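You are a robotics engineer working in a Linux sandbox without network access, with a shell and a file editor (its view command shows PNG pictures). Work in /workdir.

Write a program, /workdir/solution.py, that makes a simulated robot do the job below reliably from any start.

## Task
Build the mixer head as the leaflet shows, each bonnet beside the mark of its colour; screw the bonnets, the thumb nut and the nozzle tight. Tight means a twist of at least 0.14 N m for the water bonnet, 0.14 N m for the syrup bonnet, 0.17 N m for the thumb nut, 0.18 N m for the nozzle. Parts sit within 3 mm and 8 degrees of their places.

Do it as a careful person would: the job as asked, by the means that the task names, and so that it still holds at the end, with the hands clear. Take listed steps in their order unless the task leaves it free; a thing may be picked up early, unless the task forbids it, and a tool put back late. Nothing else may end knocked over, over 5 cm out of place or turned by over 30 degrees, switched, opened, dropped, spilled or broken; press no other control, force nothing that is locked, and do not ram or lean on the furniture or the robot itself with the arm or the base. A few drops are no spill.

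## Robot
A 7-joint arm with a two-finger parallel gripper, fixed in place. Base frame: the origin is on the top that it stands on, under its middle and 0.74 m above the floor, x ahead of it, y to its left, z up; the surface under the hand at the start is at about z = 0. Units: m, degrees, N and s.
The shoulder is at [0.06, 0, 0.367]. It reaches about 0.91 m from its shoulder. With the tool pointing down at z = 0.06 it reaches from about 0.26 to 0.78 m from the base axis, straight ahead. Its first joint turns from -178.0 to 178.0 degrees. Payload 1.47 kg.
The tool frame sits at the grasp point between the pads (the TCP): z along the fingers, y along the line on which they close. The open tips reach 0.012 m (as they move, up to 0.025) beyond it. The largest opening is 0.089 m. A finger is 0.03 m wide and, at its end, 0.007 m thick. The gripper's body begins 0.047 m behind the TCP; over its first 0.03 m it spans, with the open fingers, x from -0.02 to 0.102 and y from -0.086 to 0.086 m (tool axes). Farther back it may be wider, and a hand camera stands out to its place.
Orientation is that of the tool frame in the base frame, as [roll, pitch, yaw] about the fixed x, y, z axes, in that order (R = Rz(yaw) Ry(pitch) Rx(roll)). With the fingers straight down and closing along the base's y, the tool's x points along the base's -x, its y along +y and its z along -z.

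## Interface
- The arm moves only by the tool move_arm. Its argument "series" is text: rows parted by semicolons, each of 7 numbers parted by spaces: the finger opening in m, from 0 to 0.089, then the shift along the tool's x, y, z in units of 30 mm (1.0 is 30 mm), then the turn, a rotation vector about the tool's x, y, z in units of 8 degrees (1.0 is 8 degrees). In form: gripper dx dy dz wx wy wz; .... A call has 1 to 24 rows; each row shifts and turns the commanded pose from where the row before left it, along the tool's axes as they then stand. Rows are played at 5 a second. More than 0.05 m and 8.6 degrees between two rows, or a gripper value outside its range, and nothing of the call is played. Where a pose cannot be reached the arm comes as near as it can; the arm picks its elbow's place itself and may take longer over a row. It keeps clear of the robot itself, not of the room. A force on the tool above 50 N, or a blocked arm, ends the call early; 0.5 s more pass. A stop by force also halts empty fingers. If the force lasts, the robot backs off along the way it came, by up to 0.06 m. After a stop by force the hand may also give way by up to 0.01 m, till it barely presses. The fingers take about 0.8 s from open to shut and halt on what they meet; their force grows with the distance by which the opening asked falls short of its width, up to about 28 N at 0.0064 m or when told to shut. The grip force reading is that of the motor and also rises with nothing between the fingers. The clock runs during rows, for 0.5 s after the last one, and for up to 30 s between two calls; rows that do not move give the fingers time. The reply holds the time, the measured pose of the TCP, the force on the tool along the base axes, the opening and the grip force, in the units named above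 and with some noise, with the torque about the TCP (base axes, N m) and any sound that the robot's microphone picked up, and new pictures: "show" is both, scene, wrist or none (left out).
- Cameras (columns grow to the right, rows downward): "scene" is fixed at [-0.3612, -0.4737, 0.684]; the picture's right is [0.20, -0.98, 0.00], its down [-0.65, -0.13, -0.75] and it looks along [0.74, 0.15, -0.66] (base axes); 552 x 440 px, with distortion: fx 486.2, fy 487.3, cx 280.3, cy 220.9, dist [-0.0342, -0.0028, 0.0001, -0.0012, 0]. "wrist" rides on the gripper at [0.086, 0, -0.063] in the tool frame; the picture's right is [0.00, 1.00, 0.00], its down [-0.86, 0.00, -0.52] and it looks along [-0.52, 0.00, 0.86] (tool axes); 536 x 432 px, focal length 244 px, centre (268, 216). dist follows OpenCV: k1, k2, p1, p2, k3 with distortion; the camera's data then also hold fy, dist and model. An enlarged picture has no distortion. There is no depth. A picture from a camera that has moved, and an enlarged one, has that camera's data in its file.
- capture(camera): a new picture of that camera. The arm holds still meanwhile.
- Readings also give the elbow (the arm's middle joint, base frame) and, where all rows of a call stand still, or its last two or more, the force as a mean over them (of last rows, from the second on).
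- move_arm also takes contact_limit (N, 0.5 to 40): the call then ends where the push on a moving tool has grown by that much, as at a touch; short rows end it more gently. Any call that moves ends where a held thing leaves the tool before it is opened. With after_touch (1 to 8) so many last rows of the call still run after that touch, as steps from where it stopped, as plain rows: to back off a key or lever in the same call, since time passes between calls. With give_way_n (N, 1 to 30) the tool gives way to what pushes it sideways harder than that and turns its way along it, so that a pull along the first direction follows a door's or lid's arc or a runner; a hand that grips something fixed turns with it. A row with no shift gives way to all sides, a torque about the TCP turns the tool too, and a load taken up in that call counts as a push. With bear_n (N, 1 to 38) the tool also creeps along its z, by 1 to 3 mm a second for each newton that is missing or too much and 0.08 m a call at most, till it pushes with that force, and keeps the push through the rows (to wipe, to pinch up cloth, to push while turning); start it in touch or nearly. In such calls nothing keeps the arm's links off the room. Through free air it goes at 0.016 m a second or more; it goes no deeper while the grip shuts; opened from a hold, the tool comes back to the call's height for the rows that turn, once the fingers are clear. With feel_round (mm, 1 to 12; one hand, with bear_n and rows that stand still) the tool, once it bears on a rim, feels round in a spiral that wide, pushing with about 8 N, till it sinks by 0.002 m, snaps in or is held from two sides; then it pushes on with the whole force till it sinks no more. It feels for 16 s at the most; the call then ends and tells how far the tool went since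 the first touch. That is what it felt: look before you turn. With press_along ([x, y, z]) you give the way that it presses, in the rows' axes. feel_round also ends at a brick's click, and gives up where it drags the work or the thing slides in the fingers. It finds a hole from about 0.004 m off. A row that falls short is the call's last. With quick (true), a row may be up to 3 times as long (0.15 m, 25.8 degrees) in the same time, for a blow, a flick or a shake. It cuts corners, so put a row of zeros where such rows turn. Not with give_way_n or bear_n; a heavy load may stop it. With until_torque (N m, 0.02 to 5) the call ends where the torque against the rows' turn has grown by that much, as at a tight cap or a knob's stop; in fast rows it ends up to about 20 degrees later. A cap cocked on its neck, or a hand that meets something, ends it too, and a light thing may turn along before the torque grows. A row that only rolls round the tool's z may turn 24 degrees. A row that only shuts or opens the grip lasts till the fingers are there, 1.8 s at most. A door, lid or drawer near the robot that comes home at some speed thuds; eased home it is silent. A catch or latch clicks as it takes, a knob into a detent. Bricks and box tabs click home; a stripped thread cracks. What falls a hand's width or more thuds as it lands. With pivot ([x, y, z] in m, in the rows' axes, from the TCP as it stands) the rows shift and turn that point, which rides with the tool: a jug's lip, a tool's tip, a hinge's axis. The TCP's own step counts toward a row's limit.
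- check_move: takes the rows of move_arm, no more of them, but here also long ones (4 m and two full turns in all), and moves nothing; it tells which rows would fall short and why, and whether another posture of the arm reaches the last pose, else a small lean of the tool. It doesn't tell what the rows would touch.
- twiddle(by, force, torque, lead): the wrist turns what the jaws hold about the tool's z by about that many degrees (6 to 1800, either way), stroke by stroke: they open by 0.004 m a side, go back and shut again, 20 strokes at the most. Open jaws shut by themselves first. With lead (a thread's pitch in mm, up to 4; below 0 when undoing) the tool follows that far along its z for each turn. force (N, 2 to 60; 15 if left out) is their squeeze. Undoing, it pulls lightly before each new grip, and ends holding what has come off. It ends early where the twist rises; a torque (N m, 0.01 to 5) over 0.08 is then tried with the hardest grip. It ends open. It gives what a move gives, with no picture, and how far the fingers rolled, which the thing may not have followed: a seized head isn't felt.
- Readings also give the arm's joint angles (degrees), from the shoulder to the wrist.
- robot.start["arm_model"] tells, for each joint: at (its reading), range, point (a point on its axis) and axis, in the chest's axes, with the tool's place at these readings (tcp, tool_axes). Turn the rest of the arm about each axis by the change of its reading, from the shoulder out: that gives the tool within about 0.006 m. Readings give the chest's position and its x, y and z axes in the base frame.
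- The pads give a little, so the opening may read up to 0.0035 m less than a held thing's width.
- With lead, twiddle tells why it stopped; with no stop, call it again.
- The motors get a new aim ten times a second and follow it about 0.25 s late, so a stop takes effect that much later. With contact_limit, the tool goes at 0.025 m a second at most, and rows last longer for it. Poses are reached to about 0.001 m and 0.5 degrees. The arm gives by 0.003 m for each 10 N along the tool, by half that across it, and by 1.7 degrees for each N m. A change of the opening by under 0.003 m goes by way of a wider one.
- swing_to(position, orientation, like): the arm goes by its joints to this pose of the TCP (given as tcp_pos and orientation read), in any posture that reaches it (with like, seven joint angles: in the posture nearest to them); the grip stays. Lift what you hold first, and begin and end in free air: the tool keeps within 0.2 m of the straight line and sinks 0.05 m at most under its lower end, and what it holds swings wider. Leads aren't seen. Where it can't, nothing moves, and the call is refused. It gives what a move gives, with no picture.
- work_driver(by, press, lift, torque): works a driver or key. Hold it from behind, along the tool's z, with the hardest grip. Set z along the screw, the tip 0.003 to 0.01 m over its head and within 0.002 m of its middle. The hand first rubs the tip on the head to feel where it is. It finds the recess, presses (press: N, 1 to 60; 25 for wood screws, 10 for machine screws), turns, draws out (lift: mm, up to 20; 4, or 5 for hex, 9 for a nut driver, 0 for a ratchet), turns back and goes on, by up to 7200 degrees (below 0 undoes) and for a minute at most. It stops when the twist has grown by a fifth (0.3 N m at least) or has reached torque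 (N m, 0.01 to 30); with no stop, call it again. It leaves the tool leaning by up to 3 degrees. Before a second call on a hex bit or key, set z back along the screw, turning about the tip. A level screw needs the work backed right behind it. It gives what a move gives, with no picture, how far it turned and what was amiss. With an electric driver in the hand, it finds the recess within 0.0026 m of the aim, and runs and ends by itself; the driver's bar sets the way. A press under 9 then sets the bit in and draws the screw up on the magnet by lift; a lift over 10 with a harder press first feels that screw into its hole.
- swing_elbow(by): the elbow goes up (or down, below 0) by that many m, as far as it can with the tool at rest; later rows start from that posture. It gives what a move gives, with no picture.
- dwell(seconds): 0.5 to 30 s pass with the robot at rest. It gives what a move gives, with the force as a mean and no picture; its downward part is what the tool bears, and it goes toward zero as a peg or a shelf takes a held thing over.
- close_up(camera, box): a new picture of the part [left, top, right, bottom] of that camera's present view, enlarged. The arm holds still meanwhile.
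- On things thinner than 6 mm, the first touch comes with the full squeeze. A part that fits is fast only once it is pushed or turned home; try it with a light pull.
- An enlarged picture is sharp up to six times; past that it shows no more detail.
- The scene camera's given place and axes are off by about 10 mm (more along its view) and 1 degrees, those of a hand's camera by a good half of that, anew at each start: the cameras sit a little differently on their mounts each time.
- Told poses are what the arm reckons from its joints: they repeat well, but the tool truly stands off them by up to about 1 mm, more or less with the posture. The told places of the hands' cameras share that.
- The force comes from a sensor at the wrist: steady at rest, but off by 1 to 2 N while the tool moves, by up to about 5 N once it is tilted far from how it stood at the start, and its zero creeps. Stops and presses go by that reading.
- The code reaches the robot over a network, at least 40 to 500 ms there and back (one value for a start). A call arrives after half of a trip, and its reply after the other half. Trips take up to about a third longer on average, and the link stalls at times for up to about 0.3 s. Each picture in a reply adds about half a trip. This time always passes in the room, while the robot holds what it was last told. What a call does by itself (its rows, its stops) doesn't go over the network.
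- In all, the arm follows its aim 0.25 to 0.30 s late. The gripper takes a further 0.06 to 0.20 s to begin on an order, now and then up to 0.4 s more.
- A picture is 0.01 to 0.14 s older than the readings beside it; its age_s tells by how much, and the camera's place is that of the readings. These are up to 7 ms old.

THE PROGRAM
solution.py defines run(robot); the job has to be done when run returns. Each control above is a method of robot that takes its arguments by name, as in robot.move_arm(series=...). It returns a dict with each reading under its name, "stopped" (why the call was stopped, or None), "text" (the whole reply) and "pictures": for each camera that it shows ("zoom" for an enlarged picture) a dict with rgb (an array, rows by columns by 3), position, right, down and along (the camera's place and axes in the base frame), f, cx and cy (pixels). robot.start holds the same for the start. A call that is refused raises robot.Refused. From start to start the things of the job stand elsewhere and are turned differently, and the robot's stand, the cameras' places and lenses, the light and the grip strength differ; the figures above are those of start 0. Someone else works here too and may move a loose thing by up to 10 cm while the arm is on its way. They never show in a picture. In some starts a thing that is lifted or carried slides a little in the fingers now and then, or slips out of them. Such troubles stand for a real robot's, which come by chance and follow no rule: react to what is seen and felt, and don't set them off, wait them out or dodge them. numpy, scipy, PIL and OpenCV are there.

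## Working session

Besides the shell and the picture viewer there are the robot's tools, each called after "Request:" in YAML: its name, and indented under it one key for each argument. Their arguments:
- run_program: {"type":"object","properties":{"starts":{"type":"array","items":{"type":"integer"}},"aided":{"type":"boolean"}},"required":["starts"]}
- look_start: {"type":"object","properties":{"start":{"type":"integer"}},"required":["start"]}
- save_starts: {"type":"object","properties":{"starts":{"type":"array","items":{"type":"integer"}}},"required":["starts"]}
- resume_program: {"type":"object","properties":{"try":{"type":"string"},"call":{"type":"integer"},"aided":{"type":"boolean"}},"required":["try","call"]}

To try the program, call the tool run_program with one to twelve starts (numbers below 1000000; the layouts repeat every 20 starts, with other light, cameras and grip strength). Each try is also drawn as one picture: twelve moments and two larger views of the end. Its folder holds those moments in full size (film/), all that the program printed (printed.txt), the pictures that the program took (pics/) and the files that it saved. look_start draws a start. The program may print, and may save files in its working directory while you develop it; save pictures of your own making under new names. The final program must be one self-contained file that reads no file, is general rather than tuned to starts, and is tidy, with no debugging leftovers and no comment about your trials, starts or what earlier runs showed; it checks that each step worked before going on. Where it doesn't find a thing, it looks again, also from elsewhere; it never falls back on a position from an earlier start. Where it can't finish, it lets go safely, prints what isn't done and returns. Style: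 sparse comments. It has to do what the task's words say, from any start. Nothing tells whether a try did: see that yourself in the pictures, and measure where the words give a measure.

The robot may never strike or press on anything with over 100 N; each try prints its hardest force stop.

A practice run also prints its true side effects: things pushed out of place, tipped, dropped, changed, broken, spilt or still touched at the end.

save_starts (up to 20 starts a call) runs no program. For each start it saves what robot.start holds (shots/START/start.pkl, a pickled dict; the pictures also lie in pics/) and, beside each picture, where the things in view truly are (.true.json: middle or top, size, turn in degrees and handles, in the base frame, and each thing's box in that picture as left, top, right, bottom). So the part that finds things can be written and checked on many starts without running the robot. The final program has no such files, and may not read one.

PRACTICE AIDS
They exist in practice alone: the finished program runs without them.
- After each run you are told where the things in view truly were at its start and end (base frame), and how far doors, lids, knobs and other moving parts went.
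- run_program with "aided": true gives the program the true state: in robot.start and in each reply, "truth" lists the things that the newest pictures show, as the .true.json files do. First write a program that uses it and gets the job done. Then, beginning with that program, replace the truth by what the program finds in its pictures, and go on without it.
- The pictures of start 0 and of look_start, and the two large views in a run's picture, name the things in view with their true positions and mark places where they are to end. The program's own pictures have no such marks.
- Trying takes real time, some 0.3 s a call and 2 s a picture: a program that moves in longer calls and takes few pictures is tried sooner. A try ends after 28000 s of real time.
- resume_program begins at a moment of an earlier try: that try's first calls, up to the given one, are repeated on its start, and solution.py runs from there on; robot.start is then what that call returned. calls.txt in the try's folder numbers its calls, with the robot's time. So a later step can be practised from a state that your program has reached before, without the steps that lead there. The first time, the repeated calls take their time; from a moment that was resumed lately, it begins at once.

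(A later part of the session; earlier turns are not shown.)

```bash
cd /workdir
cat > dev/kin.py <<'E'
import numpy as np
from scipy.spatial.transform import Rotation as Ro
SHOULDER = np.array([0.06, 0.0, 0.367])
LINKS = np.array([[0, 0, 0], [0, 0, 0.293], [0.0525, 0, 0], [-0.0775, 0, 0.3425], [0, 0, 0], [-0.076, 0, 0.097], [0, 0, 0.1498]])
LOW = np.radians([-175, -116, -175, -3, -175, -95, -175]); HIGH = np.radians([175, 118, 175, 181, 175, 178, 175])
def fk(q):
    q = np.atleast_2d(q); n = len(q)
    R = np.tile(np.eye(3), (n, 1, 1)); p = np.tile(SHOULDER, (n, 1))
    pts, axes = [], []
    for i in range(7):
        c, s = np.cos(q[:, i, None]), np.sin(q[:, i, None])
        a, b = (2, 0) if i % 2 else (0, 1)
        pts.append(p); axes.append(R[:, :, 3 - a - b].copy())
        R[:, :, a], R[:, :, b] = c * R[:, :, a] + s * R[:, :, b], c * R[:, :, b] - s * R[:, :, a]
        p = p + R @ LINKS[i]
    T = np.tile(np.eye(4), (n, 1, 1)); T[:, :3, :3] = R * [-1, -1, 1]; T[:, :3, 3] = p
    return T, np.stack(pts, 1), np.stack(axes, 1)
def unit(v): return v / (np.linalg.norm(v, axis=-1, keepdims=True) + 1e-12)
def ik(T):
    T = T.reshape(-1, 4, 4); P, z = T[:, :3, 3] - SHOULDER, T[:, :3, 2]
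    up = np.array([0, 0, 1.0]); l1, l2 = np.hypot(.293, .0525), np.hypot(.0775, .3425)
    y6 = unit(np.cross(up, P - 0.2468 * z))
    for _ in range(25):
        x6 = unit(np.cross(y6, z)); W = P - 0.2468 * z + 0.076 * x6
        q1 = np.arctan2(W[:, 1], W[:, 0]); h = np.hypot(W[:, 0], W[:, 1]); d = np.hypot(h, W[:, 2])
        bend = np.arccos(np.clip((d * d - l1 * l1 - l2 * l2) / (2 * l1 * l2), -1, 1))
        q2 = np.arctan2(h, W[:, 2]) - np.arctan2(l2 * np.sin(bend), l1 + l2 * np.cos(bend)) - np.arctan2(.0525, .293)
        q4 = bend + np.arctan2(.0525, .293) + np.arctan2(.0775, .3425)
        y4 = np.stack([-np.sin(q1), np.cos(q1), 0 * q1], 1)
        z5 = np.sin(q2 + q4)[:, None] * np.cross(y4, up) + np.cos(q2 + q4)[:, None] * up
        new = np.cross(z5, z); new *= np.where((new * y4).sum(1) < 0, -1, 1)[:, None]
        y6 = unit(y6 + unit(new + 1e-4 * y4))
    ang = lambda a, b, n: np.arctan2((np.cross(a, b) * n).sum(1), (a * b).sum(1))
    q = np.stack([q1, q2, 0 * q1, q4, ang(y4, y6, z5), ang(z5, z, y6), ang(y6, -T[:, :3, 1], z)], 1)
    F = fk(q)[0]
    return q, np.linalg.norm(F[:, :3, 3] - T[:, :3, 3], axis=1) + 0.2 * np.linalg.norm(F[:, :3, 2] - z, axis=1)
E
cat > dev/x2.py <<'E'
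import cv2, pickle, time
def T_of(r):
    T=np.eye(4); T[:3,:3]=Ro.from_euler('xyz',r['orientation'],degrees=True).as_matrix(); T[:3,3]=r['tcp_pos']; return T
def pose(p,yaw=0,tilt=0,roll=0):
    T=np.eye(4); T[:3,:3]=(Ro.from_euler('z',yaw,degrees=True)*Ro.from_euler('y',180,degrees=True)*Ro.from_euler('y',tilt,degrees=True)*Ro.from_euler('x',roll,degrees=True)).as_matrix(); T[:3,3]=p; return T
class A:
    def __init__(s,robot):
        s.r=robot; s.last=robot.start; s.g=0.089; s.log=[]
    def rec(s,kind,t,T,extra=None):
        s.log.append((kind,time.time()-t,extra,T,{a:b for a,b in s.last.items() if a!='pictures'}))
    def rows(s,T,step=0.04,ang=8):
        C=T_of(s.last)
        d=np.linalg.norm(T[:3,3]-C[:3,3]); rv=Ro.from_matrix(C[:3,:3].T@T[:3,:3]).as_rotvec()
        n=int(max(1,np.ceil(d/step),np.ceil(np.degrees(np.linalg.norm(rv))/ang)))
        out=[]; R=C[:3,:3]
        for i in range(n):
            sh=R.T@(T[:3,3]-C[:3,3])/n
            out.append([s.g,*(sh/0.03),*(np.degrees(rv)/n/8)]); R=R@Ro.from_rotvec(rv/n).as_matrix()
        return out
    def play(s,rows,T=None,**k):
        t=time.time()
        s.last=s.r.move_arm(series=';'.join(' '.join('%.5f'%v for v in r) for r in rows),**k); s.rec('move',t,T,(len(rows),k)); return s.last
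    def go(s,T,step=0.04,**k):
        rows=s.rows(T,step)
        for i in range(0,len(rows),24):
            if s.play(rows[i:i+24],T,**k)['stopped']: break
        return s.last
    def grip(s,g):
        s.g=g; return s.play([[g,0,0,0,0,0,0]])
    def swing(s,T):
        q,e=ik(T); q=np.degrees(q[0])
        if e[0]>0.002 or abs(q[6])>168: print('no ik',e,q.round()); return False
        t=time.time()
        try: s.last=s.r.swing_to(position=T[:3,3].tolist(),orientation=Ro.from_matrix(T[:3,:3]).as_euler('xyz',degrees=True).tolist(),like=q.tolist())
        except s.r.Refused as x: print('refused',x); return False
        s.rec('swing',t,T,q); return True
    def pic(s,cam,box=None,tag=''):
        t=time.time()
        r=s.r.capture(camera=cam) if box is None else s.r.close_up(camera=cam,box=[float(b) for b in box])
        p=list(r['pictures'].values())[0]; p=dict(p); p['tag']=tag; p['T']=T_of(s.last); p['cam']=cam; p['q']=s.last['joint angles']; p['opening']=s.last['opening']; p['truth']=r.get('truth')
        s.log.append(('pic',time.time()-t,p,{a:b for a,b in r.items() if a!='pictures'})); return p
def proj(p,X):
    d=np.asarray(X)-p['position']; z=d@p['along']
    return np.array([p['cx']+p['f']*(d@p['right'])/z,p['cy']+p['f']*(d@p['down'])/z]),z
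def zoom_on(a,cam,X,half,tag):
    if cam=='scene': p=a.r.start['pictures']['scene']
    else:
        p0=a.r.start['pictures']['wrist']; D=T_of(a.last)@np.linalg.inv(T_of(a.r.start))
        p=dict(p0); p['position']=D[:3,:3]@p0['position']+D[:3,3]
        for k in('right','down','along'): p[k]=D[:3,:3]@p0[k]
    u,z=proj(p,X); h=p['f']*half/z; H,W=p['rgb'].shape[:2]
    try: return a.pic(cam,np.clip([u[0]-h,u[1]-h*.8,u[0]+h,u[1]+h*.8],0,[W,H,W,H]),tag)
    except a.r.Refused as e: print('refused',tag,e)
def look(X,yaw,dist,tilt=0):
    T=pose([0,0,0],yaw,tilt); c=T[:3,:3]@np.array([0.086,0,-0.063]); al=T[:3,:3]@np.array([-0.517,0,0.856])
    T[:3,3]=np.asarray(X)-al*dist-c; return T
#MAIN
def run(robot):
    a=A(robot); t0=time.time(); print('t0',t0)
    things=robot.start['truth']
    s0=robot.start['tcp_pos'][1]<0
    B=np.array([0.44,-0.27,0.04]) if s0 else np.array([0.42,0.23,0.04])
    az=np.degrees(np.arctan2(B[1],B[0]-.06))
    for yaw,tilt in [(35,0),(90,0),(135,0),(180,0),(225,0),(270,0),(325,0),(180,30),(180,-25),(90,30)]:
        if a.swing(look(B,az+yaw,0.24,tilt)): zoom_on(a,'wrist',B,0.12,'body')
    if s0:
      done=set()
      for t in things:
        n=t['name']; X=np.array(t['centre'])
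        if n in done or 'board' in n or 'leaf' in n or X[0]<-0.02: continue
        done.add(n)
        yaw=np.degrees(np.arctan2(X[1],X[0]-0.06))
        for y,tl in ((yaw+(35 if np.hypot(*X[:2])>.6 else 140),25),(yaw+(35 if np.hypot(*X[:2])>.6 else 140),-25)):
            T=look(X,y,0.2 if tl>0 else 0.28,tl)
            if a.swing(T): zoom_on(a,'wrist',X,max(t['size'])*0.75+0.012,n)
    else:
      sc=robot.start['pictures']['scene']; P=np.array([0.15,0.45,0.25]); al=unit(P-sc['position']); ri=unit(np.cross(al,[0,0,1.]))
      for name,xa in (('back',al),('side',ri),('side2',-ri),('front',-al)):
        T=np.eye(4); T[:3,2]=np.cross(al,ri); T[:3,0]=xa; T[:3,1]=np.cross(T[:3,2],T[:3,0]); T[:3,3]=P
        if not a.swing(T): continue
        for g in ((0.089,0.06,0.035,0.016,0.0) if name=='back' else (0.016,)):
            a.grip(g)
            zoom_on(a,'scene',P-T[:3,2]*0.04,0.11,'grip_'+name)
            if name=='back': a.pic('wrist',tag='fingers')
        a.pic('scene',tag='arm')
    print('real',time.time()-t0)
    pickle.dump(a.log,open('log.pkl','wb'))
E
python3 - <<'E'
import sys; sys.path.insert(0,'dev')
from kin import *
import pickle
exec(open('dev/x2.py').read())
L=pickle.load(open('runs/004_start0/log.pkl','rb'))
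e=[]
for l in L:
    if l[0]=='move':
        T=fk(np.radians(l[4]['joint angles']))[0][0]; e.append(T[:3,3]-l[4]['tcp_pos'])
print(np.abs(e).max(0),np.mean(e,0))
for yaw in (0,90,180,270):
  for tilt in (0,30,-45):
    q,e=ik(pose([.4,-.2,.1],yaw,tilt)); print(yaw,tilt,np.degrees(q[0]).round(),e.round(5))
for s in (11,):
  d=pickle.load(open(f'shots/{s}/start.pkl','rb')); p=d['pictures']['scene']
  u=np.array([275*552/500,225*440/400]); r=p['along']+p['right']*(u[0]-p['cx'])/p['f']+p['down']*(u[1]-p['cy'])/p['f']; print(p['position']+r*(0.045-p['position'][2])/r[2])
E
```

```text
[0.00123395 0.00072657 0.0008135 ] [-9.79728523e-06  4.79057536e-05  5.03884365e-06]
0 0 [-30.  14.  -0. 145.   0.  21. 150.] [0.]
0 30 [-24.  29.  -0. 118. -14.  61. 165.] [1.e-05]
0 -45 [-58.  36.  -0. 157. -49. -53. 166.] [3.e-05]
90 0 [-30.  14.  -0. 145.   0.  21.  60.] [0.]
90 30 [-23.  15.  -0. 145. -76.  28. 138.] [4.e-05]
90 -45 [-46.  34.  -0. 115.  31.  70.  22.] [2.e-05]
180 0 [-30.  14.  -0. 145.  -0.  21. -30.] [0.]
180 30 [-54.  23.  -0. 155. -57. -29.   4.] [4.e-05]
180 -45 [-22.  41.  -0. 103. -15.  80. -13.] [1.e-05]
270 0 [ -30.   14.   -0.  145.   -0.   21. -120.] [0.]
270 30 [ -41.   25.   -0.  126.   28.   53. -153.] [2.e-05]
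270 -45 [-14.  19.  -0. 144. -86.  44. -24.] [4.e-05]
[0.30365263 0.31480755 0.045     ]
```

```bash
cd /workdir; sed -i 's/\[0.42,0.23,0.04\]/[0.304,0.315,0.04]/' dev/x2.py; cat dev/kin.py dev/x2.py > solution.py
```

```text
(no output)
```

Request:
run_program:
  starts: [0,11]
  aided: true

```text
start 0: the program ran to its end; ended at 66 s after 52 calls; force stops 0; side effects: none; picture: runs/005_start0/film.png
truly, at the start (base frame, m): ceramic sleeve middle [0.3, -0.399, 0.017], turned -120.0 degrees; flow piston middle [-0.015, -0.267, 0.022], turned 167.0 degrees; spring middle [0.269, -0.343, 0.01], turned 169.0 degrees; solenoid coil middle [0.694, -0.17, 0.027], turned 19.0 degrees; ceramic sleeve middle [0.177, -0.418, 0.017], turned 133.0 degrees; flow piston middle [-0.032, -0.227, 0.022], turned -83.0 degrees; spring middle [0.358, -0.061, 0.01], turned 5.0 degrees; solenoid coil middle [0.578, -0.415, 0.015], turned -34.0 degrees; coil yoke middle [0.683, -0.234, 0.022], turned 19.0 degrees; nozzle seal middle [0.574, -0.263, 0.023], turned 19.0 degrees; diffuser middle [0.743, -0.409, 0.021], turned 28.0 degrees; water bonnet middle [0.148, -0.338, 0.041], turned -102.0 degrees; syrup bonnet middle [0.275, -0.213, 0.017], turned -146.0 degrees; thumb nut middle [0.63, -0.418, 0.008], turned -43.0 degrees; nozzle middle [0.334, -0.156, 0.035], turned -62.0 degrees; regulator parts board middle [0.13, -0.275, 0.006], turned 0.0 degrees
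truly, at the end (base frame, m): ceramic sleeve middle [0.3, -0.399, 0.017], turned -120.0 degrees; flow piston middle [-0.015, -0.267, 0.022], turned 167.0 degrees; spring middle [0.269, -0.343, 0.01], turned 169.0 degrees; solenoid coil middle [0.694, -0.17, 0.027], turned 19.0 degrees; ceramic sleeve middle [0.177, -0.418, 0.017], turned 133.0 degrees; flow piston middle [-0.032, -0.227, 0.022], turned -83.0 degrees; spring middle [0.358, -0.061, 0.01], turned 5.0 degrees; solenoid coil middle [0.578, -0.415, 0.015], turned -34.0 degrees; nozzle seal middle [0.574, -0.263, 0.023], turned 19.0 degrees; diffuser middle [0.743, -0.409, 0.021], turned 28.0 degrees; water bonnet middle [0.148, -0.338, 0.041], turned -102.0 degrees; syrup bonnet middle [0.275, -0.213, 0.017], turned -146.0 degrees; thumb nut middle [0.63, -0.418, 0.008], turned -43.0 degrees; nozzle middle [0.334, -0.156, 0.035], turned -62.0 degrees; regulator parts board middle [0.13, -0.275, 0.006], turned 0.0 degrees; nozzle parts board middle [0.623, -0.189, 0.01], turned 19.0 degrees
t0 1798027774.1949878
no ik [0.08870156] [-50.   8.  -0. 159.  23. -11.  23.]
no ik [0.05106617] [ -9.  78.  -0.  23. -12. 101. 151.]
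no ik [0.06001203] [-15.  79.  -0.  23. -12. 100. 151.]
no ik [0.18994742] [-26.  79.  -0.  23. -12. 100. 150.]
no ik [0.09540933] [-33.  -9.  -0. 177.  24. -12.  19.]
no ik [0.10104446] [-31.  80.  -0.  23. -12.  99. 151.]
real 61.05335474014282

start 11: the program ran to its end; ended at 77 s after 49 calls; force stops 0; side effects: none; picture: runs/005_start11/film.png
truly, at the start (base frame, m): ceramic sleeve middle [0.779, 0.189, 0.017], turned -25.0 degrees; flow piston middle [0.532, 0.466, 0.022], turned 53.0 degrees; spring middle [0.301, 0.453, 0.01], turned -34.0 degrees; solenoid coil middle [0.307, 0.398, 0.015], turned 13.0 degrees; ceramic sleeve middle [0.349, 0.154, 0.017], turned 84.0 degrees; flow piston middle [0.55, 0.19, 0.022], turned 153.0 degrees; spring middle [0.631, 0.138, 0.01], turned 15.0 degrees; solenoid coil middle [0.285, 0.198, 0.015], turned 36.0 degrees; coil yoke middle [0.027, 0.359, 0.022], turned 163.0 degrees; nozzle seal middle [0.133, 0.319, 0.023], turned 163.0 degrees; diffuser middle [0.053, 0.47, 0.021], turned -135.0 degrees; water bonnet middle [0.608, 0.26, 0.041], turned -28.0 degrees; syrup bonnet middle [0.478, 0.209, 0.029], turned -161.0 degrees; thumb nut middle [0.109, 0.487, 0.008], turned -68.0 degrees; nozzle middle [0.42, 0.45, 0.035], turned -72.0 degrees; mixer head leaflet middle [0.389, -0.012, 0.133], turned -174.0 degrees
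truly, at the end (base frame, m): ceramic sleeve middle [0.779, 0.189, 0.017], turned -25.0 degrees; flow piston middle [0.532, 0.466, 0.022], turned 53.0 degrees; spring middle [0.301, 0.453, 0.01], turned -34.0 degrees; solenoid coil middle [0.307, 0.398, 0.015], turned 13.0 degrees; ceramic sleeve middle [0.349, 0.154, 0.017], turned 84.0 degrees; flow piston middle [0.55, 0.19, 0.022], turned 153.0 degrees; spring middle [0.631, 0.138, 0.01], turned 15.0 degrees; solenoid coil middle [0.285, 0.198, 0.015], turned 36.0 degrees; coil yoke middle [0.027, 0.359, 0.022], turned 163.0 degrees; nozzle seal middle [0.133, 0.319, 0.023], turned 163.0 degrees; diffuser middle [0.053, 0.47, 0.021], turned -135.0 degrees; syrup bonnet middle [0.478, 0.209, 0.029], turned -161.0 degrees; thumb nut middle [0.109, 0.487, 0.008], turned -68.0 degrees; nozzle middle [0.42, 0.45, 0.035], turned -72.0 degrees; nozzle parts board middle [0.052, 0.286, 0.01], turned 163.0 degrees
t0 1798027774.4770508
real 68.19089245796204
```

```bash
cd /workdir; cat > dev/sheet.py <<'E'
import cv2,numpy as np
def sheet(ims,path,cols=3,w=536,labels=None):
    h=int(w*432/536); out=[]
    for i,im in enumerate(ims):
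        im=cv2.resize(np.ascontiguousarray(im[:,:,::-1]),(w,h),interpolation=cv2.INTER_CUBIC if w>im.shape[1] else cv2.INTER_AREA)
        if labels: cv2.putText(im,str(labels[i]),(4,16),0,0.5,(0,255,255),1)
        out.append(im)
    while len(out)%cols: out.append(np.zeros_like(out[0]))
    cv2.imwrite(path,np.vstack([np.hstack(out[i:i+cols]) for i in range(0,len(out),cols)]))
E
python3 - <<'E'
import pickle,numpy as np,sys
sys.path.insert(0,'dev'); from sheet import sheet
from scipy.spatial.transform import Rotation as Ro
np.set_printoptions(precision=2,suppress=True,linewidth=200)
L=pickle.load(open('runs/005_start0/log.pkl','rb'))
t=0
for l in L[:30]:
    if l[0]=='swing':
        r=l[4]; dr=Ro.from_matrix(l[3][:3,:3].T@Ro.from_euler('xyz',r['orientation'],degrees=True).as_matrix()).as_rotvec(degrees=True)
        print(round(l[1],1),round(r['time_s']-t,1),(np.array(r['tcp_pos'])-l[3][:3,3])*1000,dr,l[2].round(),np.array(r['joint angles'])-l[2]); t=r['time_s']
P=[l[2] for l in L if l[0]=='pic']
print([p['tag'] for p in P])
sheet([p['rgb'] for p in P[10:]],'tmp/a.png',4,460,[p['tag'] for p in P[10:]])
sheet([p['rgb'] for p in P[:9]],'tmp/b.png',3)
L=pickle.load(open('runs/005_start11/log.pkl','rb'))
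P=[l[2] for l in L if l[0]=='pic']
print([(p['tag'],p['opening']) for p in P])
print([(round(l[1],1),l[4]['time_s'],l[4]['opening'],l[4]['gripper_force']) for l in L if l[0]=='move'])
E
```

```text
0.9 1.4 [ 0.08  0.04 -0.44] [-0.2   0.2   0.01] [-38.   7.  -0. 135.   0.  38. 142.] [-4.13  0.24  4.2  -0.25 -0.8   0.21  0.57]
1.1 2.1 [ 0.16 -0.46  0.16] [-0.1  -0.1  -0.29] [-40.  12.  -0. 128.   0.  40.  85.] [-2.04  0.11  2.   -0.25 -0.6   0.24  0.07]
1.1 2.0 [-0.05  0.35 -0.54] [-0.2 -0.2 -0.1] [-39.  16.  -0. 122.   0.  42.  42.] [ 0.82  0.17 -0.8  -0.22  0.3   0.35 -0.37]
1.0 1.9 [ 0.26 -0.04 -0.04] [-0.1  -0.2   0.01] [-35.  18.  -0. 120.  -0.  42.   0.] [ 0.49  0.12 -0.4  -0.18  0.    0.26 -0.  ]
1.4 1.9 [ 0.05 -0.35 -0.44] [-0.2  -0.1  -0.09] [-32.  16.  -0. 122.  -0.  42. -42.] [ 0.67  0.07 -0.6  -0.02  0.   -0.05 -0.03]
1.0 1.9 [ 0.24  0.16 -0.14] [-0.1   0.1   0.01] [-31.  12.  -0. 128.  -0.  40. -85.] [-0.48  0.01  0.5   0.05 -0.1  -0.16  0.13]
1.1 2.2 [-0.72 -0.17 -0.84] [ 0.2  -0.   -0.09] [ -33.    7.   -0.  135.   -0.   38. -142.] [-4.78  0.14  4.7  -0.05 -1.2   0.01  0.83]
2.1 3.8 [-0.13  0.25 -0.2 ] [-0.2  -0.1   0.18] [-35.   1.  -0. 161.   0. -12.  -0.] [ 3.79 -0.01 -3.2  -0.01  1.9   0.12 -1.2 ]
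2.0 3.0 [ 0.09 -0.44  0.3 ] [-0.14  0.2  -0.09] [-35.  51.  -0.  69.  -0.  85.   0.] [ 1.19 -0.06 -1.8   0.15  1.1  -0.19 -0.7 ]
2.3 3.7 [-0.05  0.13 -0.1 ] [-0.1 -0.   0. ] [-19.  18.  -0. 121. -35.  56. 130.] [ 0.55  0.03 -0.6  -0.05  0.28 -0.1  -0.22]
1.1 1.8 [-0.07  0.41 -0.02] [-0.1  -0.1   0.21] [-56.  15.  -0. 141. -72.  18. 111.] [ 2.85 -0.04 -2.7   0.09  1.2  -0.43 -0.52]
1.8 2.8 [-0.05  0.16 -0.59] [ 0.01 -0.2   0.02] [-72.  50.  -0.  71.  11.  82.  23.] [ 0.74  0.2  -1.2  -0.27  0.87  0.37 -0.53]
1.8 3.1 [ 0.16  0.61 -0.02] [ 0.14 -0.   -0.08] [-101.  -15.   -0.  175.  -83.   17.  125.] [ 2.9  -0.15 -3.2   0.06 -0.86  0.62  0.39]
1.8 3.2 [ 0.16  0.21 -0.39] [-0.04  0.1  -0.08] [-123.   17.   -0.  124.   11.   62.   16.] [ 2.07 -0.05 -2.1   0.14  0.61 -0.09 -0.51]
1.1 2.2 [ 0.53  0.07 -0.49] [0.02 0.1  0.05] [-73.  38.  -0.  94.  11.  72.  20.] [ 1.24 -0.02 -1.5   0.1   0.95 -0.05 -0.58]
['body', 'body', 'body', 'body', 'body', 'body', 'body', 'body', 'body', 'body', 'ceramic sleeve', 'ceramic sleeve', 'flow piston', 'flow piston', 'spring', 'solenoid coil', 'coil yoke', 'nozzle seal', 'nozzle seal', 'diffuser', 'water bonnet', 'water bonnet', 'syrup bonnet', 'thumb nut', 'nozzle', 'nozzle']
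[('body', 0.0887), ('body', 0.0887), ('body', 0.0887), ('body', 0.0887), ('body', 0.0887), ('body', 0.0887), ('body', 0.0887), ('body', 0.0887), ('body', 0.0887), ('body', 0.0887), ('grip_back', 0.0887), ('fingers', 0.0887), ('grip_back', 0.06), ('fingers', 0.06), ('grip_back', 0.0348), ('fingers', 0.0348), ('grip_back', 0.0159), ('fingers', 0.0159), ('grip_back', 0.0), ('fingers', 0.0), ('arm', 0.0), ('grip_side', 0.0159), ('arm', 0.0159), ('grip_side2', 0.0159), ('arm', 0.0159), ('grip_front', 0.0159), ('arm', 0.0159)]
[(0.8, 42.1, 0.0887, 0.0), (1.1, 45.4, 0.06, 0.1), (1.4, 49.0, 0.0348, 0.1), (1.0, 52.1, 0.0159, 0.0), (0.8, 55.1, 0.0, 23.1), (0.9, 62.2, 0.0159, 0.0), (0.7, 69.6, 0.0159, 0.0), (0.9, 75.3, 0.0159, 0.0)]
```

View /workdir/tmp/a.png

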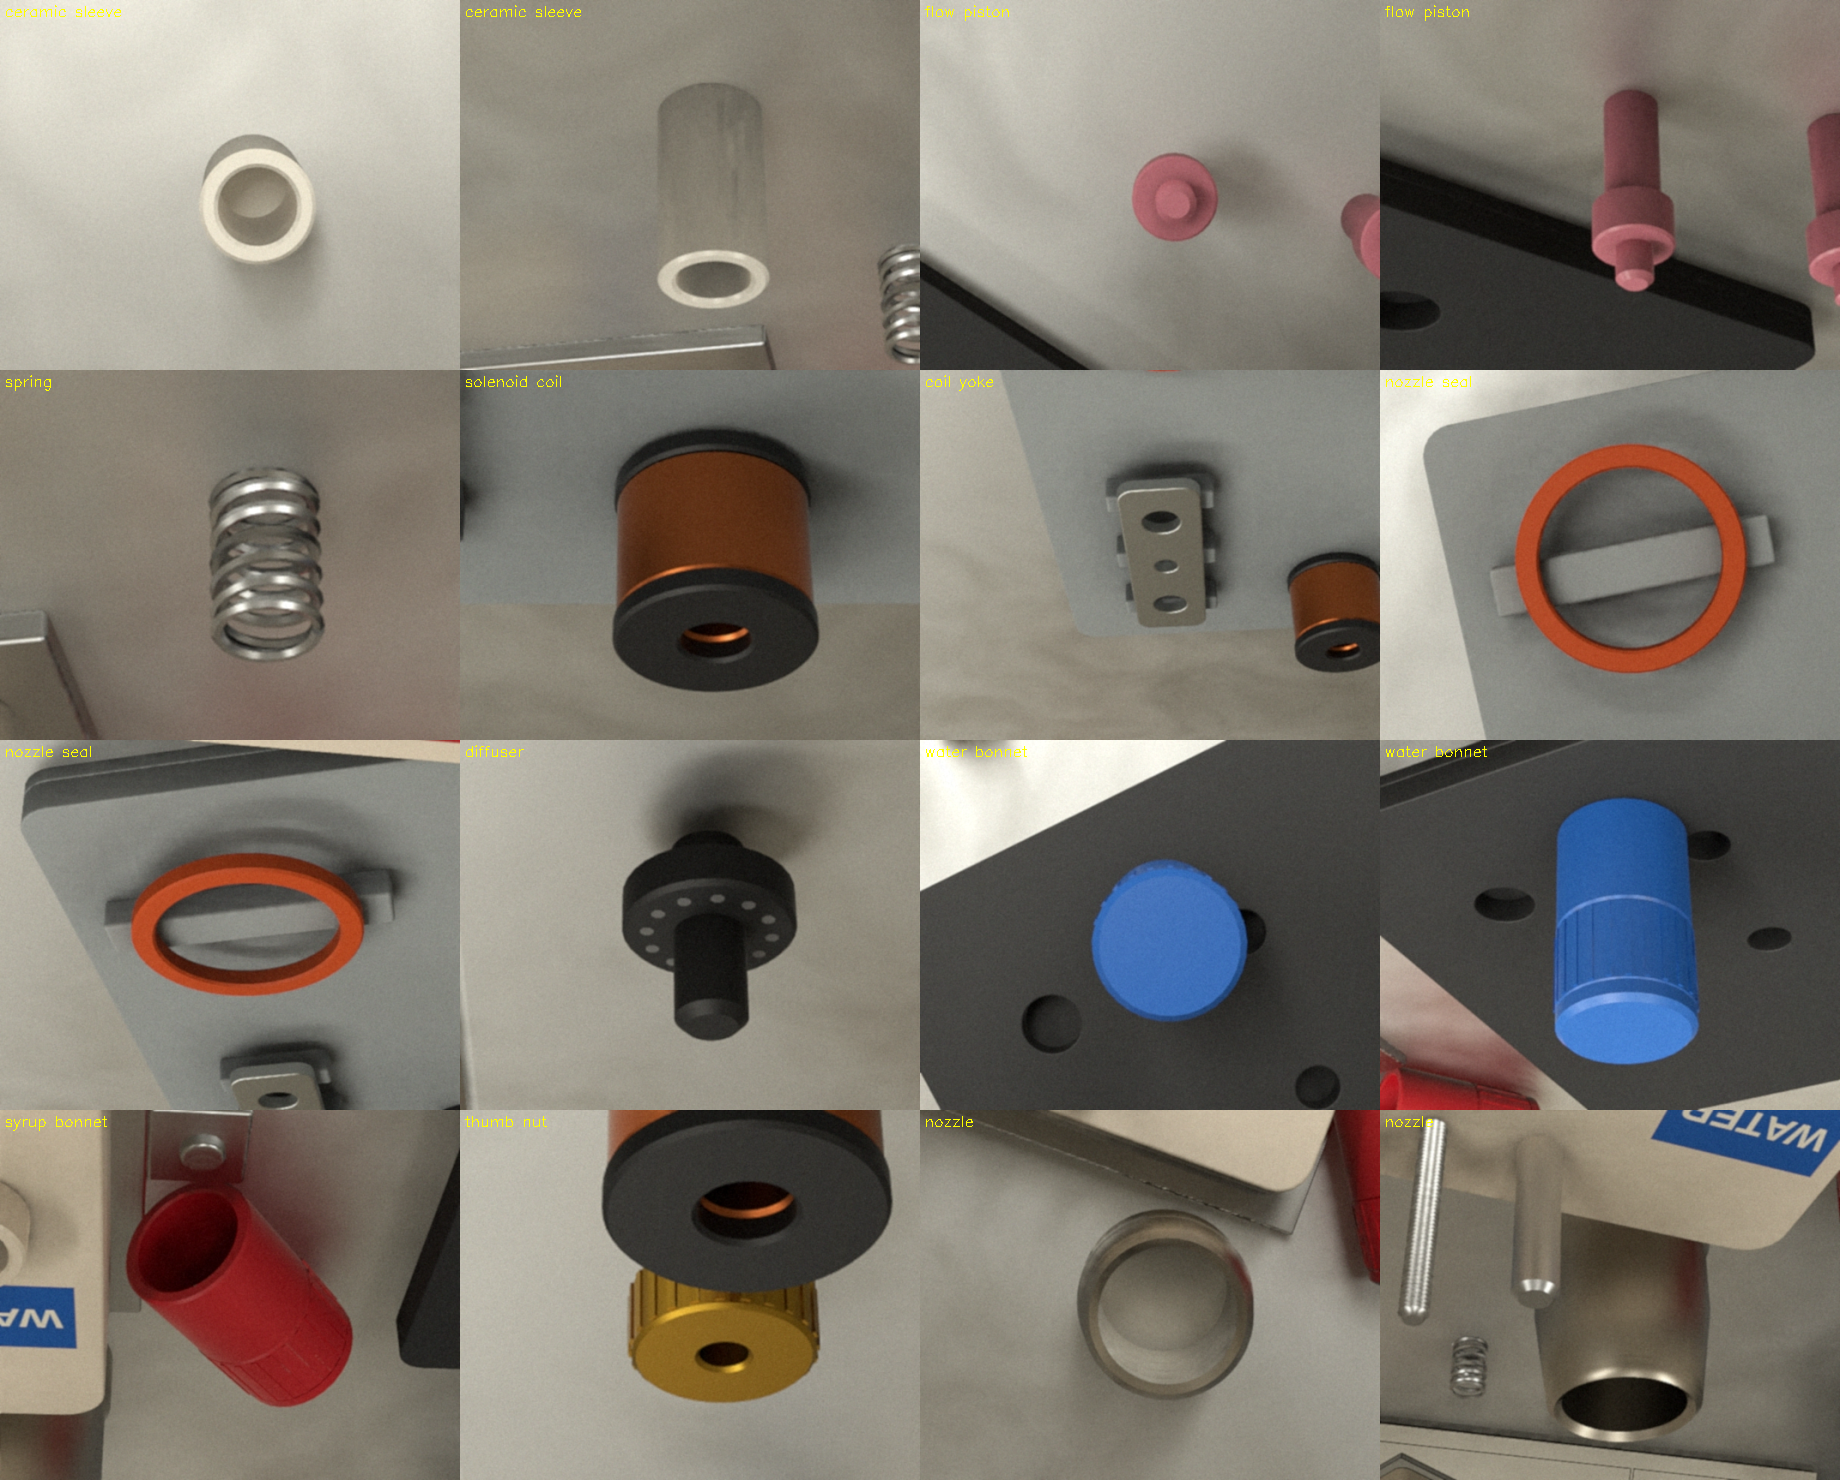

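View /workdir/tmp/b.png

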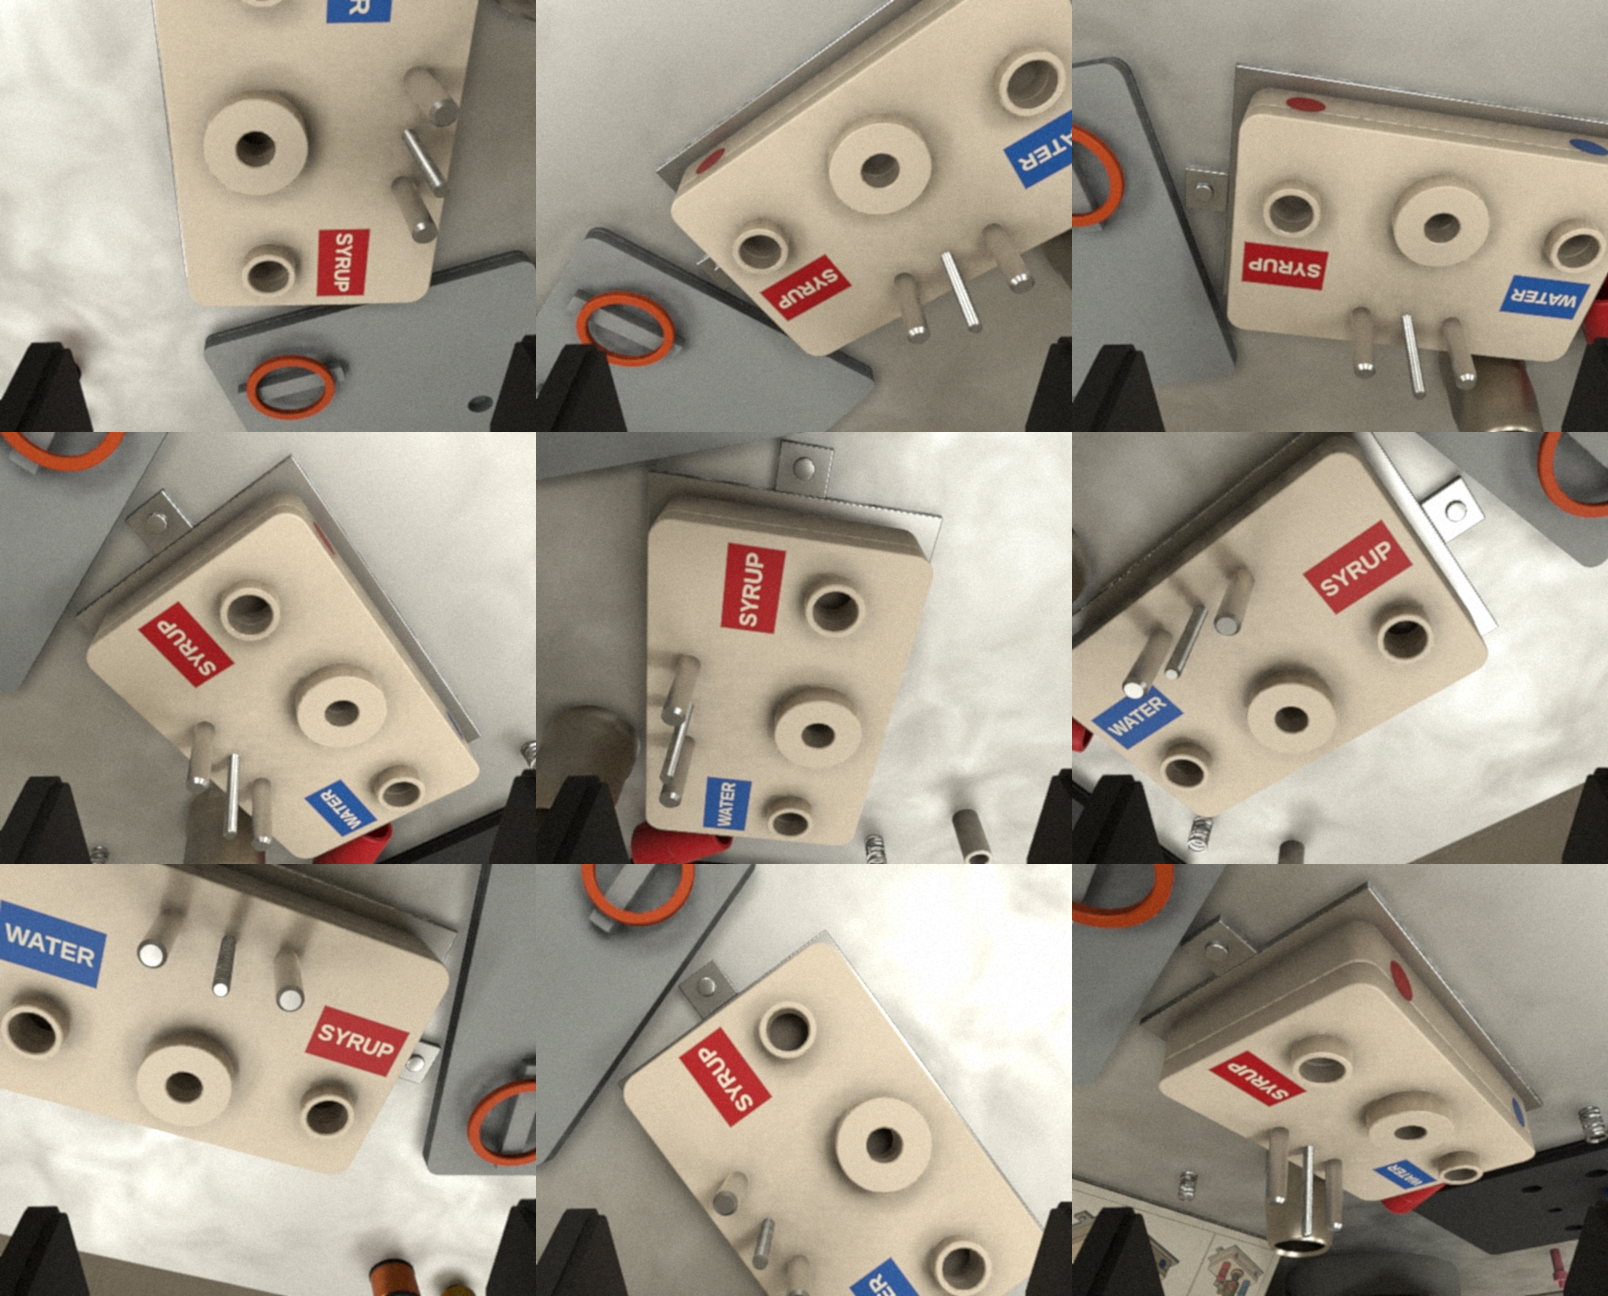

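```bash
cd /workdir; python3 - <<'E'
import pickle,numpy as np,sys,cv2
sys.path.insert(0,'dev'); from sheet import sheet
L=pickle.load(open('runs/005_start11/log.pkl','rb'))
P=[l[2] for l in L if l[0]=='pic']
def proj(p,X):
    d=np.asarray(X)-p['position']; z=d@p['along']
    return np.array([p['cx']+p['f']*(d@p['right'])/z,p['cy']+p['f']*(d@p['down'])/z])
ims=[];lab=[]
for p in P:
    if p['tag'].startswith('grip') and p['opening']!=0.06:
        im=(255*(p['rgb']/255.)**0.55).astype(np.uint8); T=p['T']; ax=1 if p['tag'] in('grip_back','grip_front') else 0
        for a in np.arange(-0.1,0.101,0.02):
            for z in np.arange(-0.12,0.041,0.02):
                v=np.array([0,0,z,1.]); v[ax]=a; u=proj(p,(T@v)[:3]); cv2.circle(im,tuple(int(round(x)) for x in u),2 if abs(a)+abs(z)<1e-6 else 1,(255,0,0),-1)
        ims.append(im); lab.append(p['tag']+str(p['opening']))
for p in P:
    if p['tag']=='fingers' and p['opening'] in (0.0348,0.0159): ims.append((255*(p['rgb']/255.)**0.6).astype(np.uint8)); lab.append('w')
sheet(ims,'tmp/a.png',3,600,lab)
E
```

```text
(no output)
```

View /workdir/tmp/a.png

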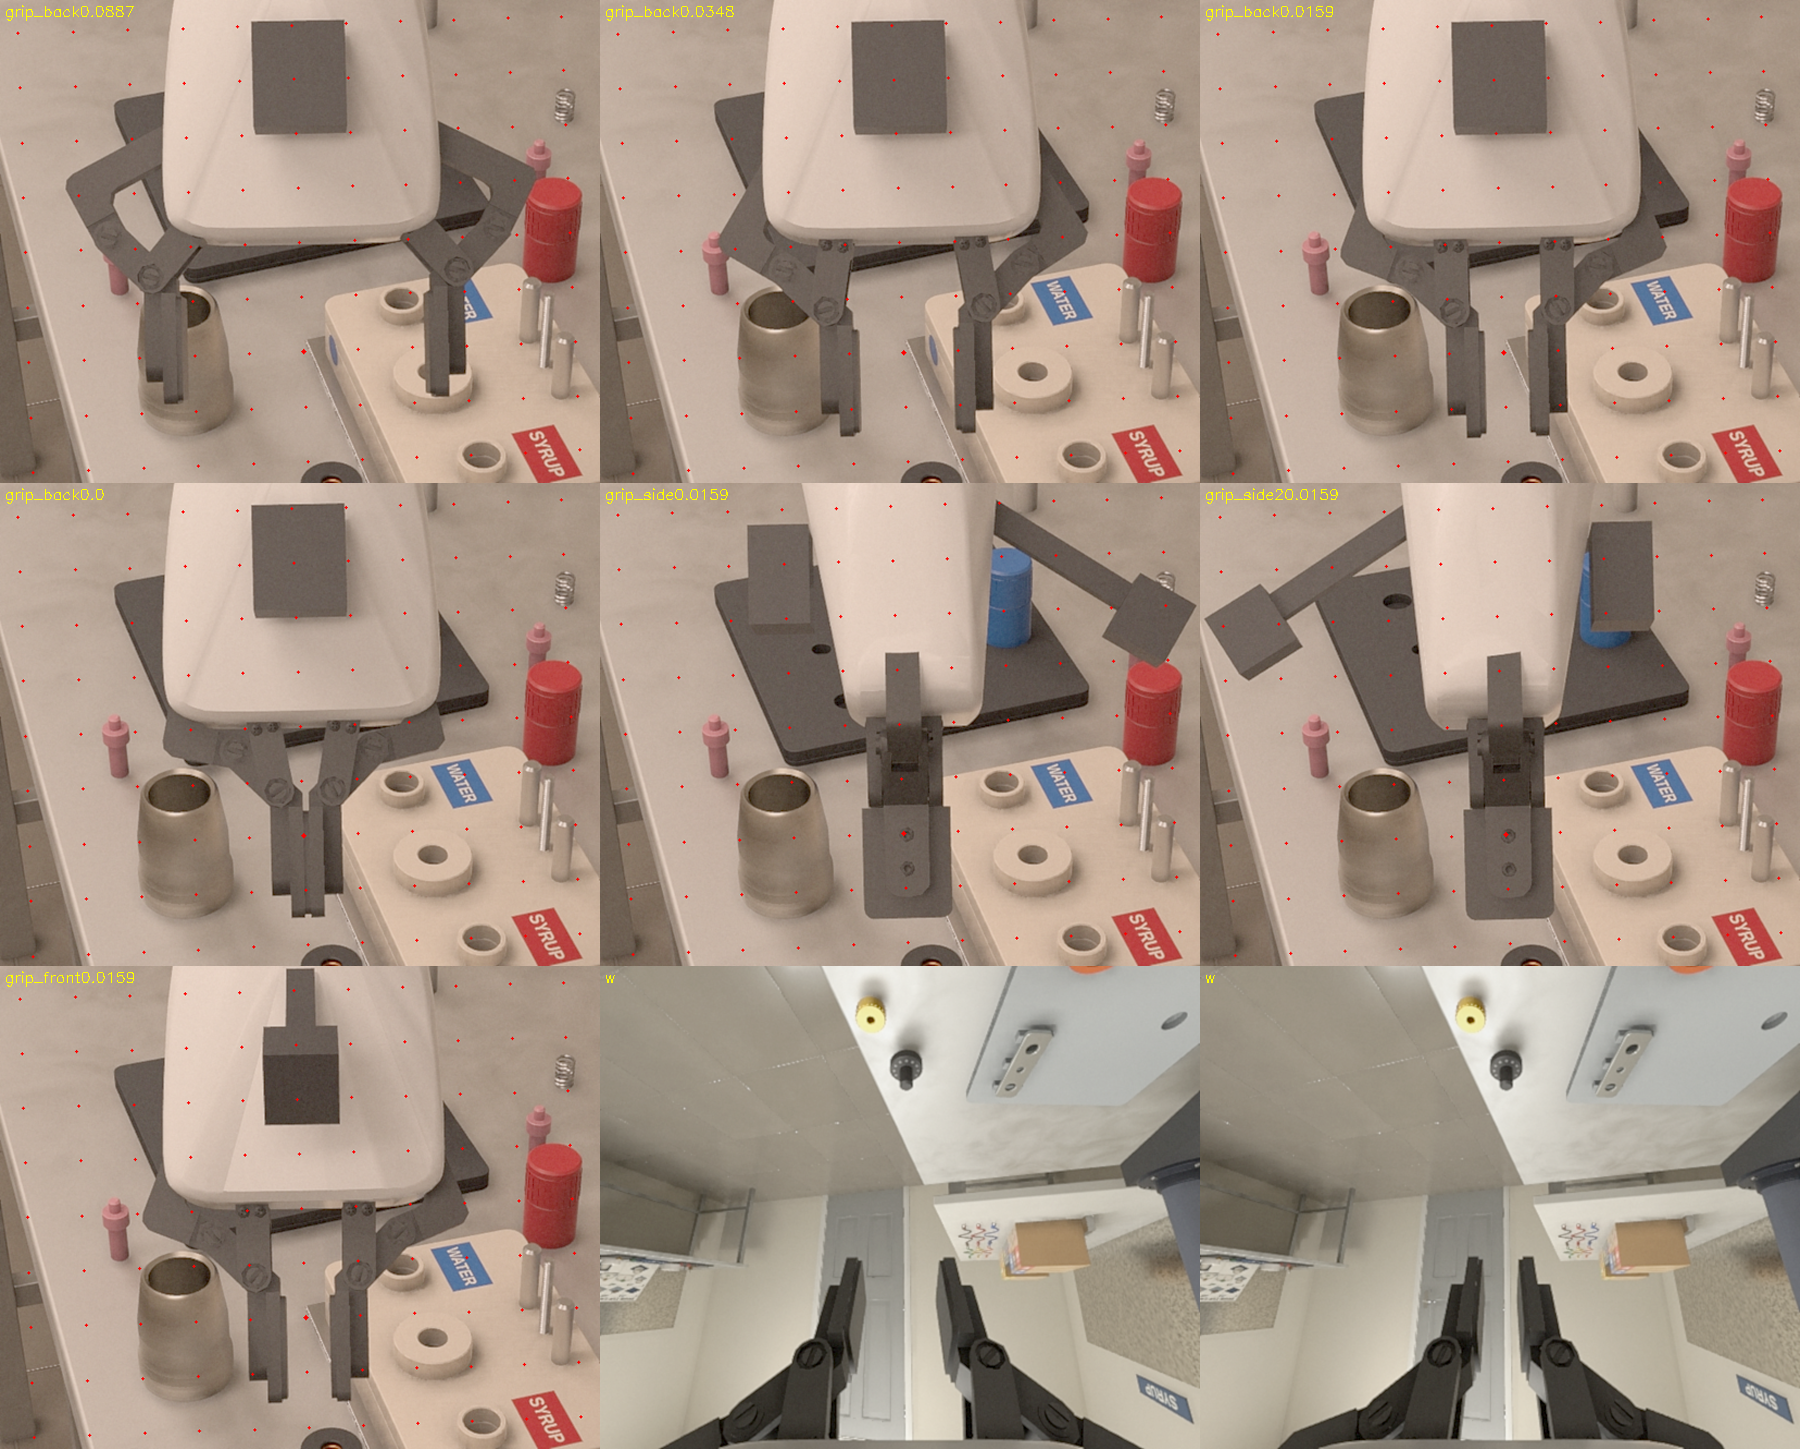

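```bash
cd /workdir
python3 - <<'E'
import pickle,numpy as np,sys,cv2
sys.path.insert(0,'dev'); from sheet import sheet
def rect(p,c,z,half=0.14,res=0.0004,yaw=0):
    a=np.arange(-half,half,res); X,Y=np.meshgrid(a,-a[len(a)//6:-len(a)//6]); cy,sy=np.cos(yaw),np.sin(yaw)
    d=np.stack([c[0]+cy*X-sy*Y,c[1]+sy*X+cy*Y,z+0*X],-1)-p['position']; w=d@p['along']
    return cv2.remap(p['rgb'],(p['cx']+p['f']*(d@p['right'])/w).astype('f4'),(p['cy']+p['f']*(d@p['down'])/w).astype('f4'),cv2.INTER_LINEAR)
L=pickle.load(open('runs/005_start11/log.pkl','rb'))
P=[l[2] for l in L if l[0]=='pic']
# triangulate label centroids
for name,ch in (('blue',2),('red',0)):
    A=np.zeros((3,3));b=np.zeros(3)
    for p in P[:10]:
        im=p['rgb'].astype(float); o=np.delete(im,ch,2).max(2) if ch==0 else im[...,0]
        m=((im[...,ch]>1.6*o+5)&((im[...,1]<0.35*im[...,0]) if ch==0 else True)).astype('u1'); m=cv2.morphologyEx(m,cv2.MORPH_CLOSE,np.ones((9,9)))
        n,lab,st,ce=cv2.connectedComponentsWithStats(m); 
        for i in range(1,n):
            r=p['along']+p['right']*(ce[i,0]-p['cx'])/p['f']+p['down']*(ce[i,1]-p['cy'])/p['f']; X=p['position']+r*(0.04-p['position'][2])/r[2]
            if st[i,4]>1200 and np.hypot(*(X[:2]-[.304,.315]))<0.1:
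                r/=np.linalg.norm(r); M=np.eye(3)-np.outer(r,r); A+=M; b+=M@p['position']
    X=np.linalg.solve(A,b); print(name,X)
    if ch==2: Xb=X
yaw=np.arctan2(*(X-Xb)[1::-1]); c=(X+Xb)/2; print(np.degrees(yaw),c)
ims=[rect(P[i],c,0.04,yaw=yaw) for i in (7,1,3,5)]
for im in ims:
    for x in range(0,im.shape[1],25):
        for y in range(233%25,im.shape[0],25): cv2.circle(im,(x,y),1 if (x,y)!=(350,233) else 3,(0,255,0),-1)
cv2.imwrite('tmp/a.png',np.vstack([np.hstack(ims[:2]),np.hstack(ims[2:])])[:,:,::-1]); print(ims[0].shape)
E
```

```text
blue [0.39529882 0.29373463 0.05098305]
red [0.28438866 0.2911902  0.04856829]
-178.68578849032897 [0.33984374 0.29246241 0.04977567]
(467, 700, 3)
```

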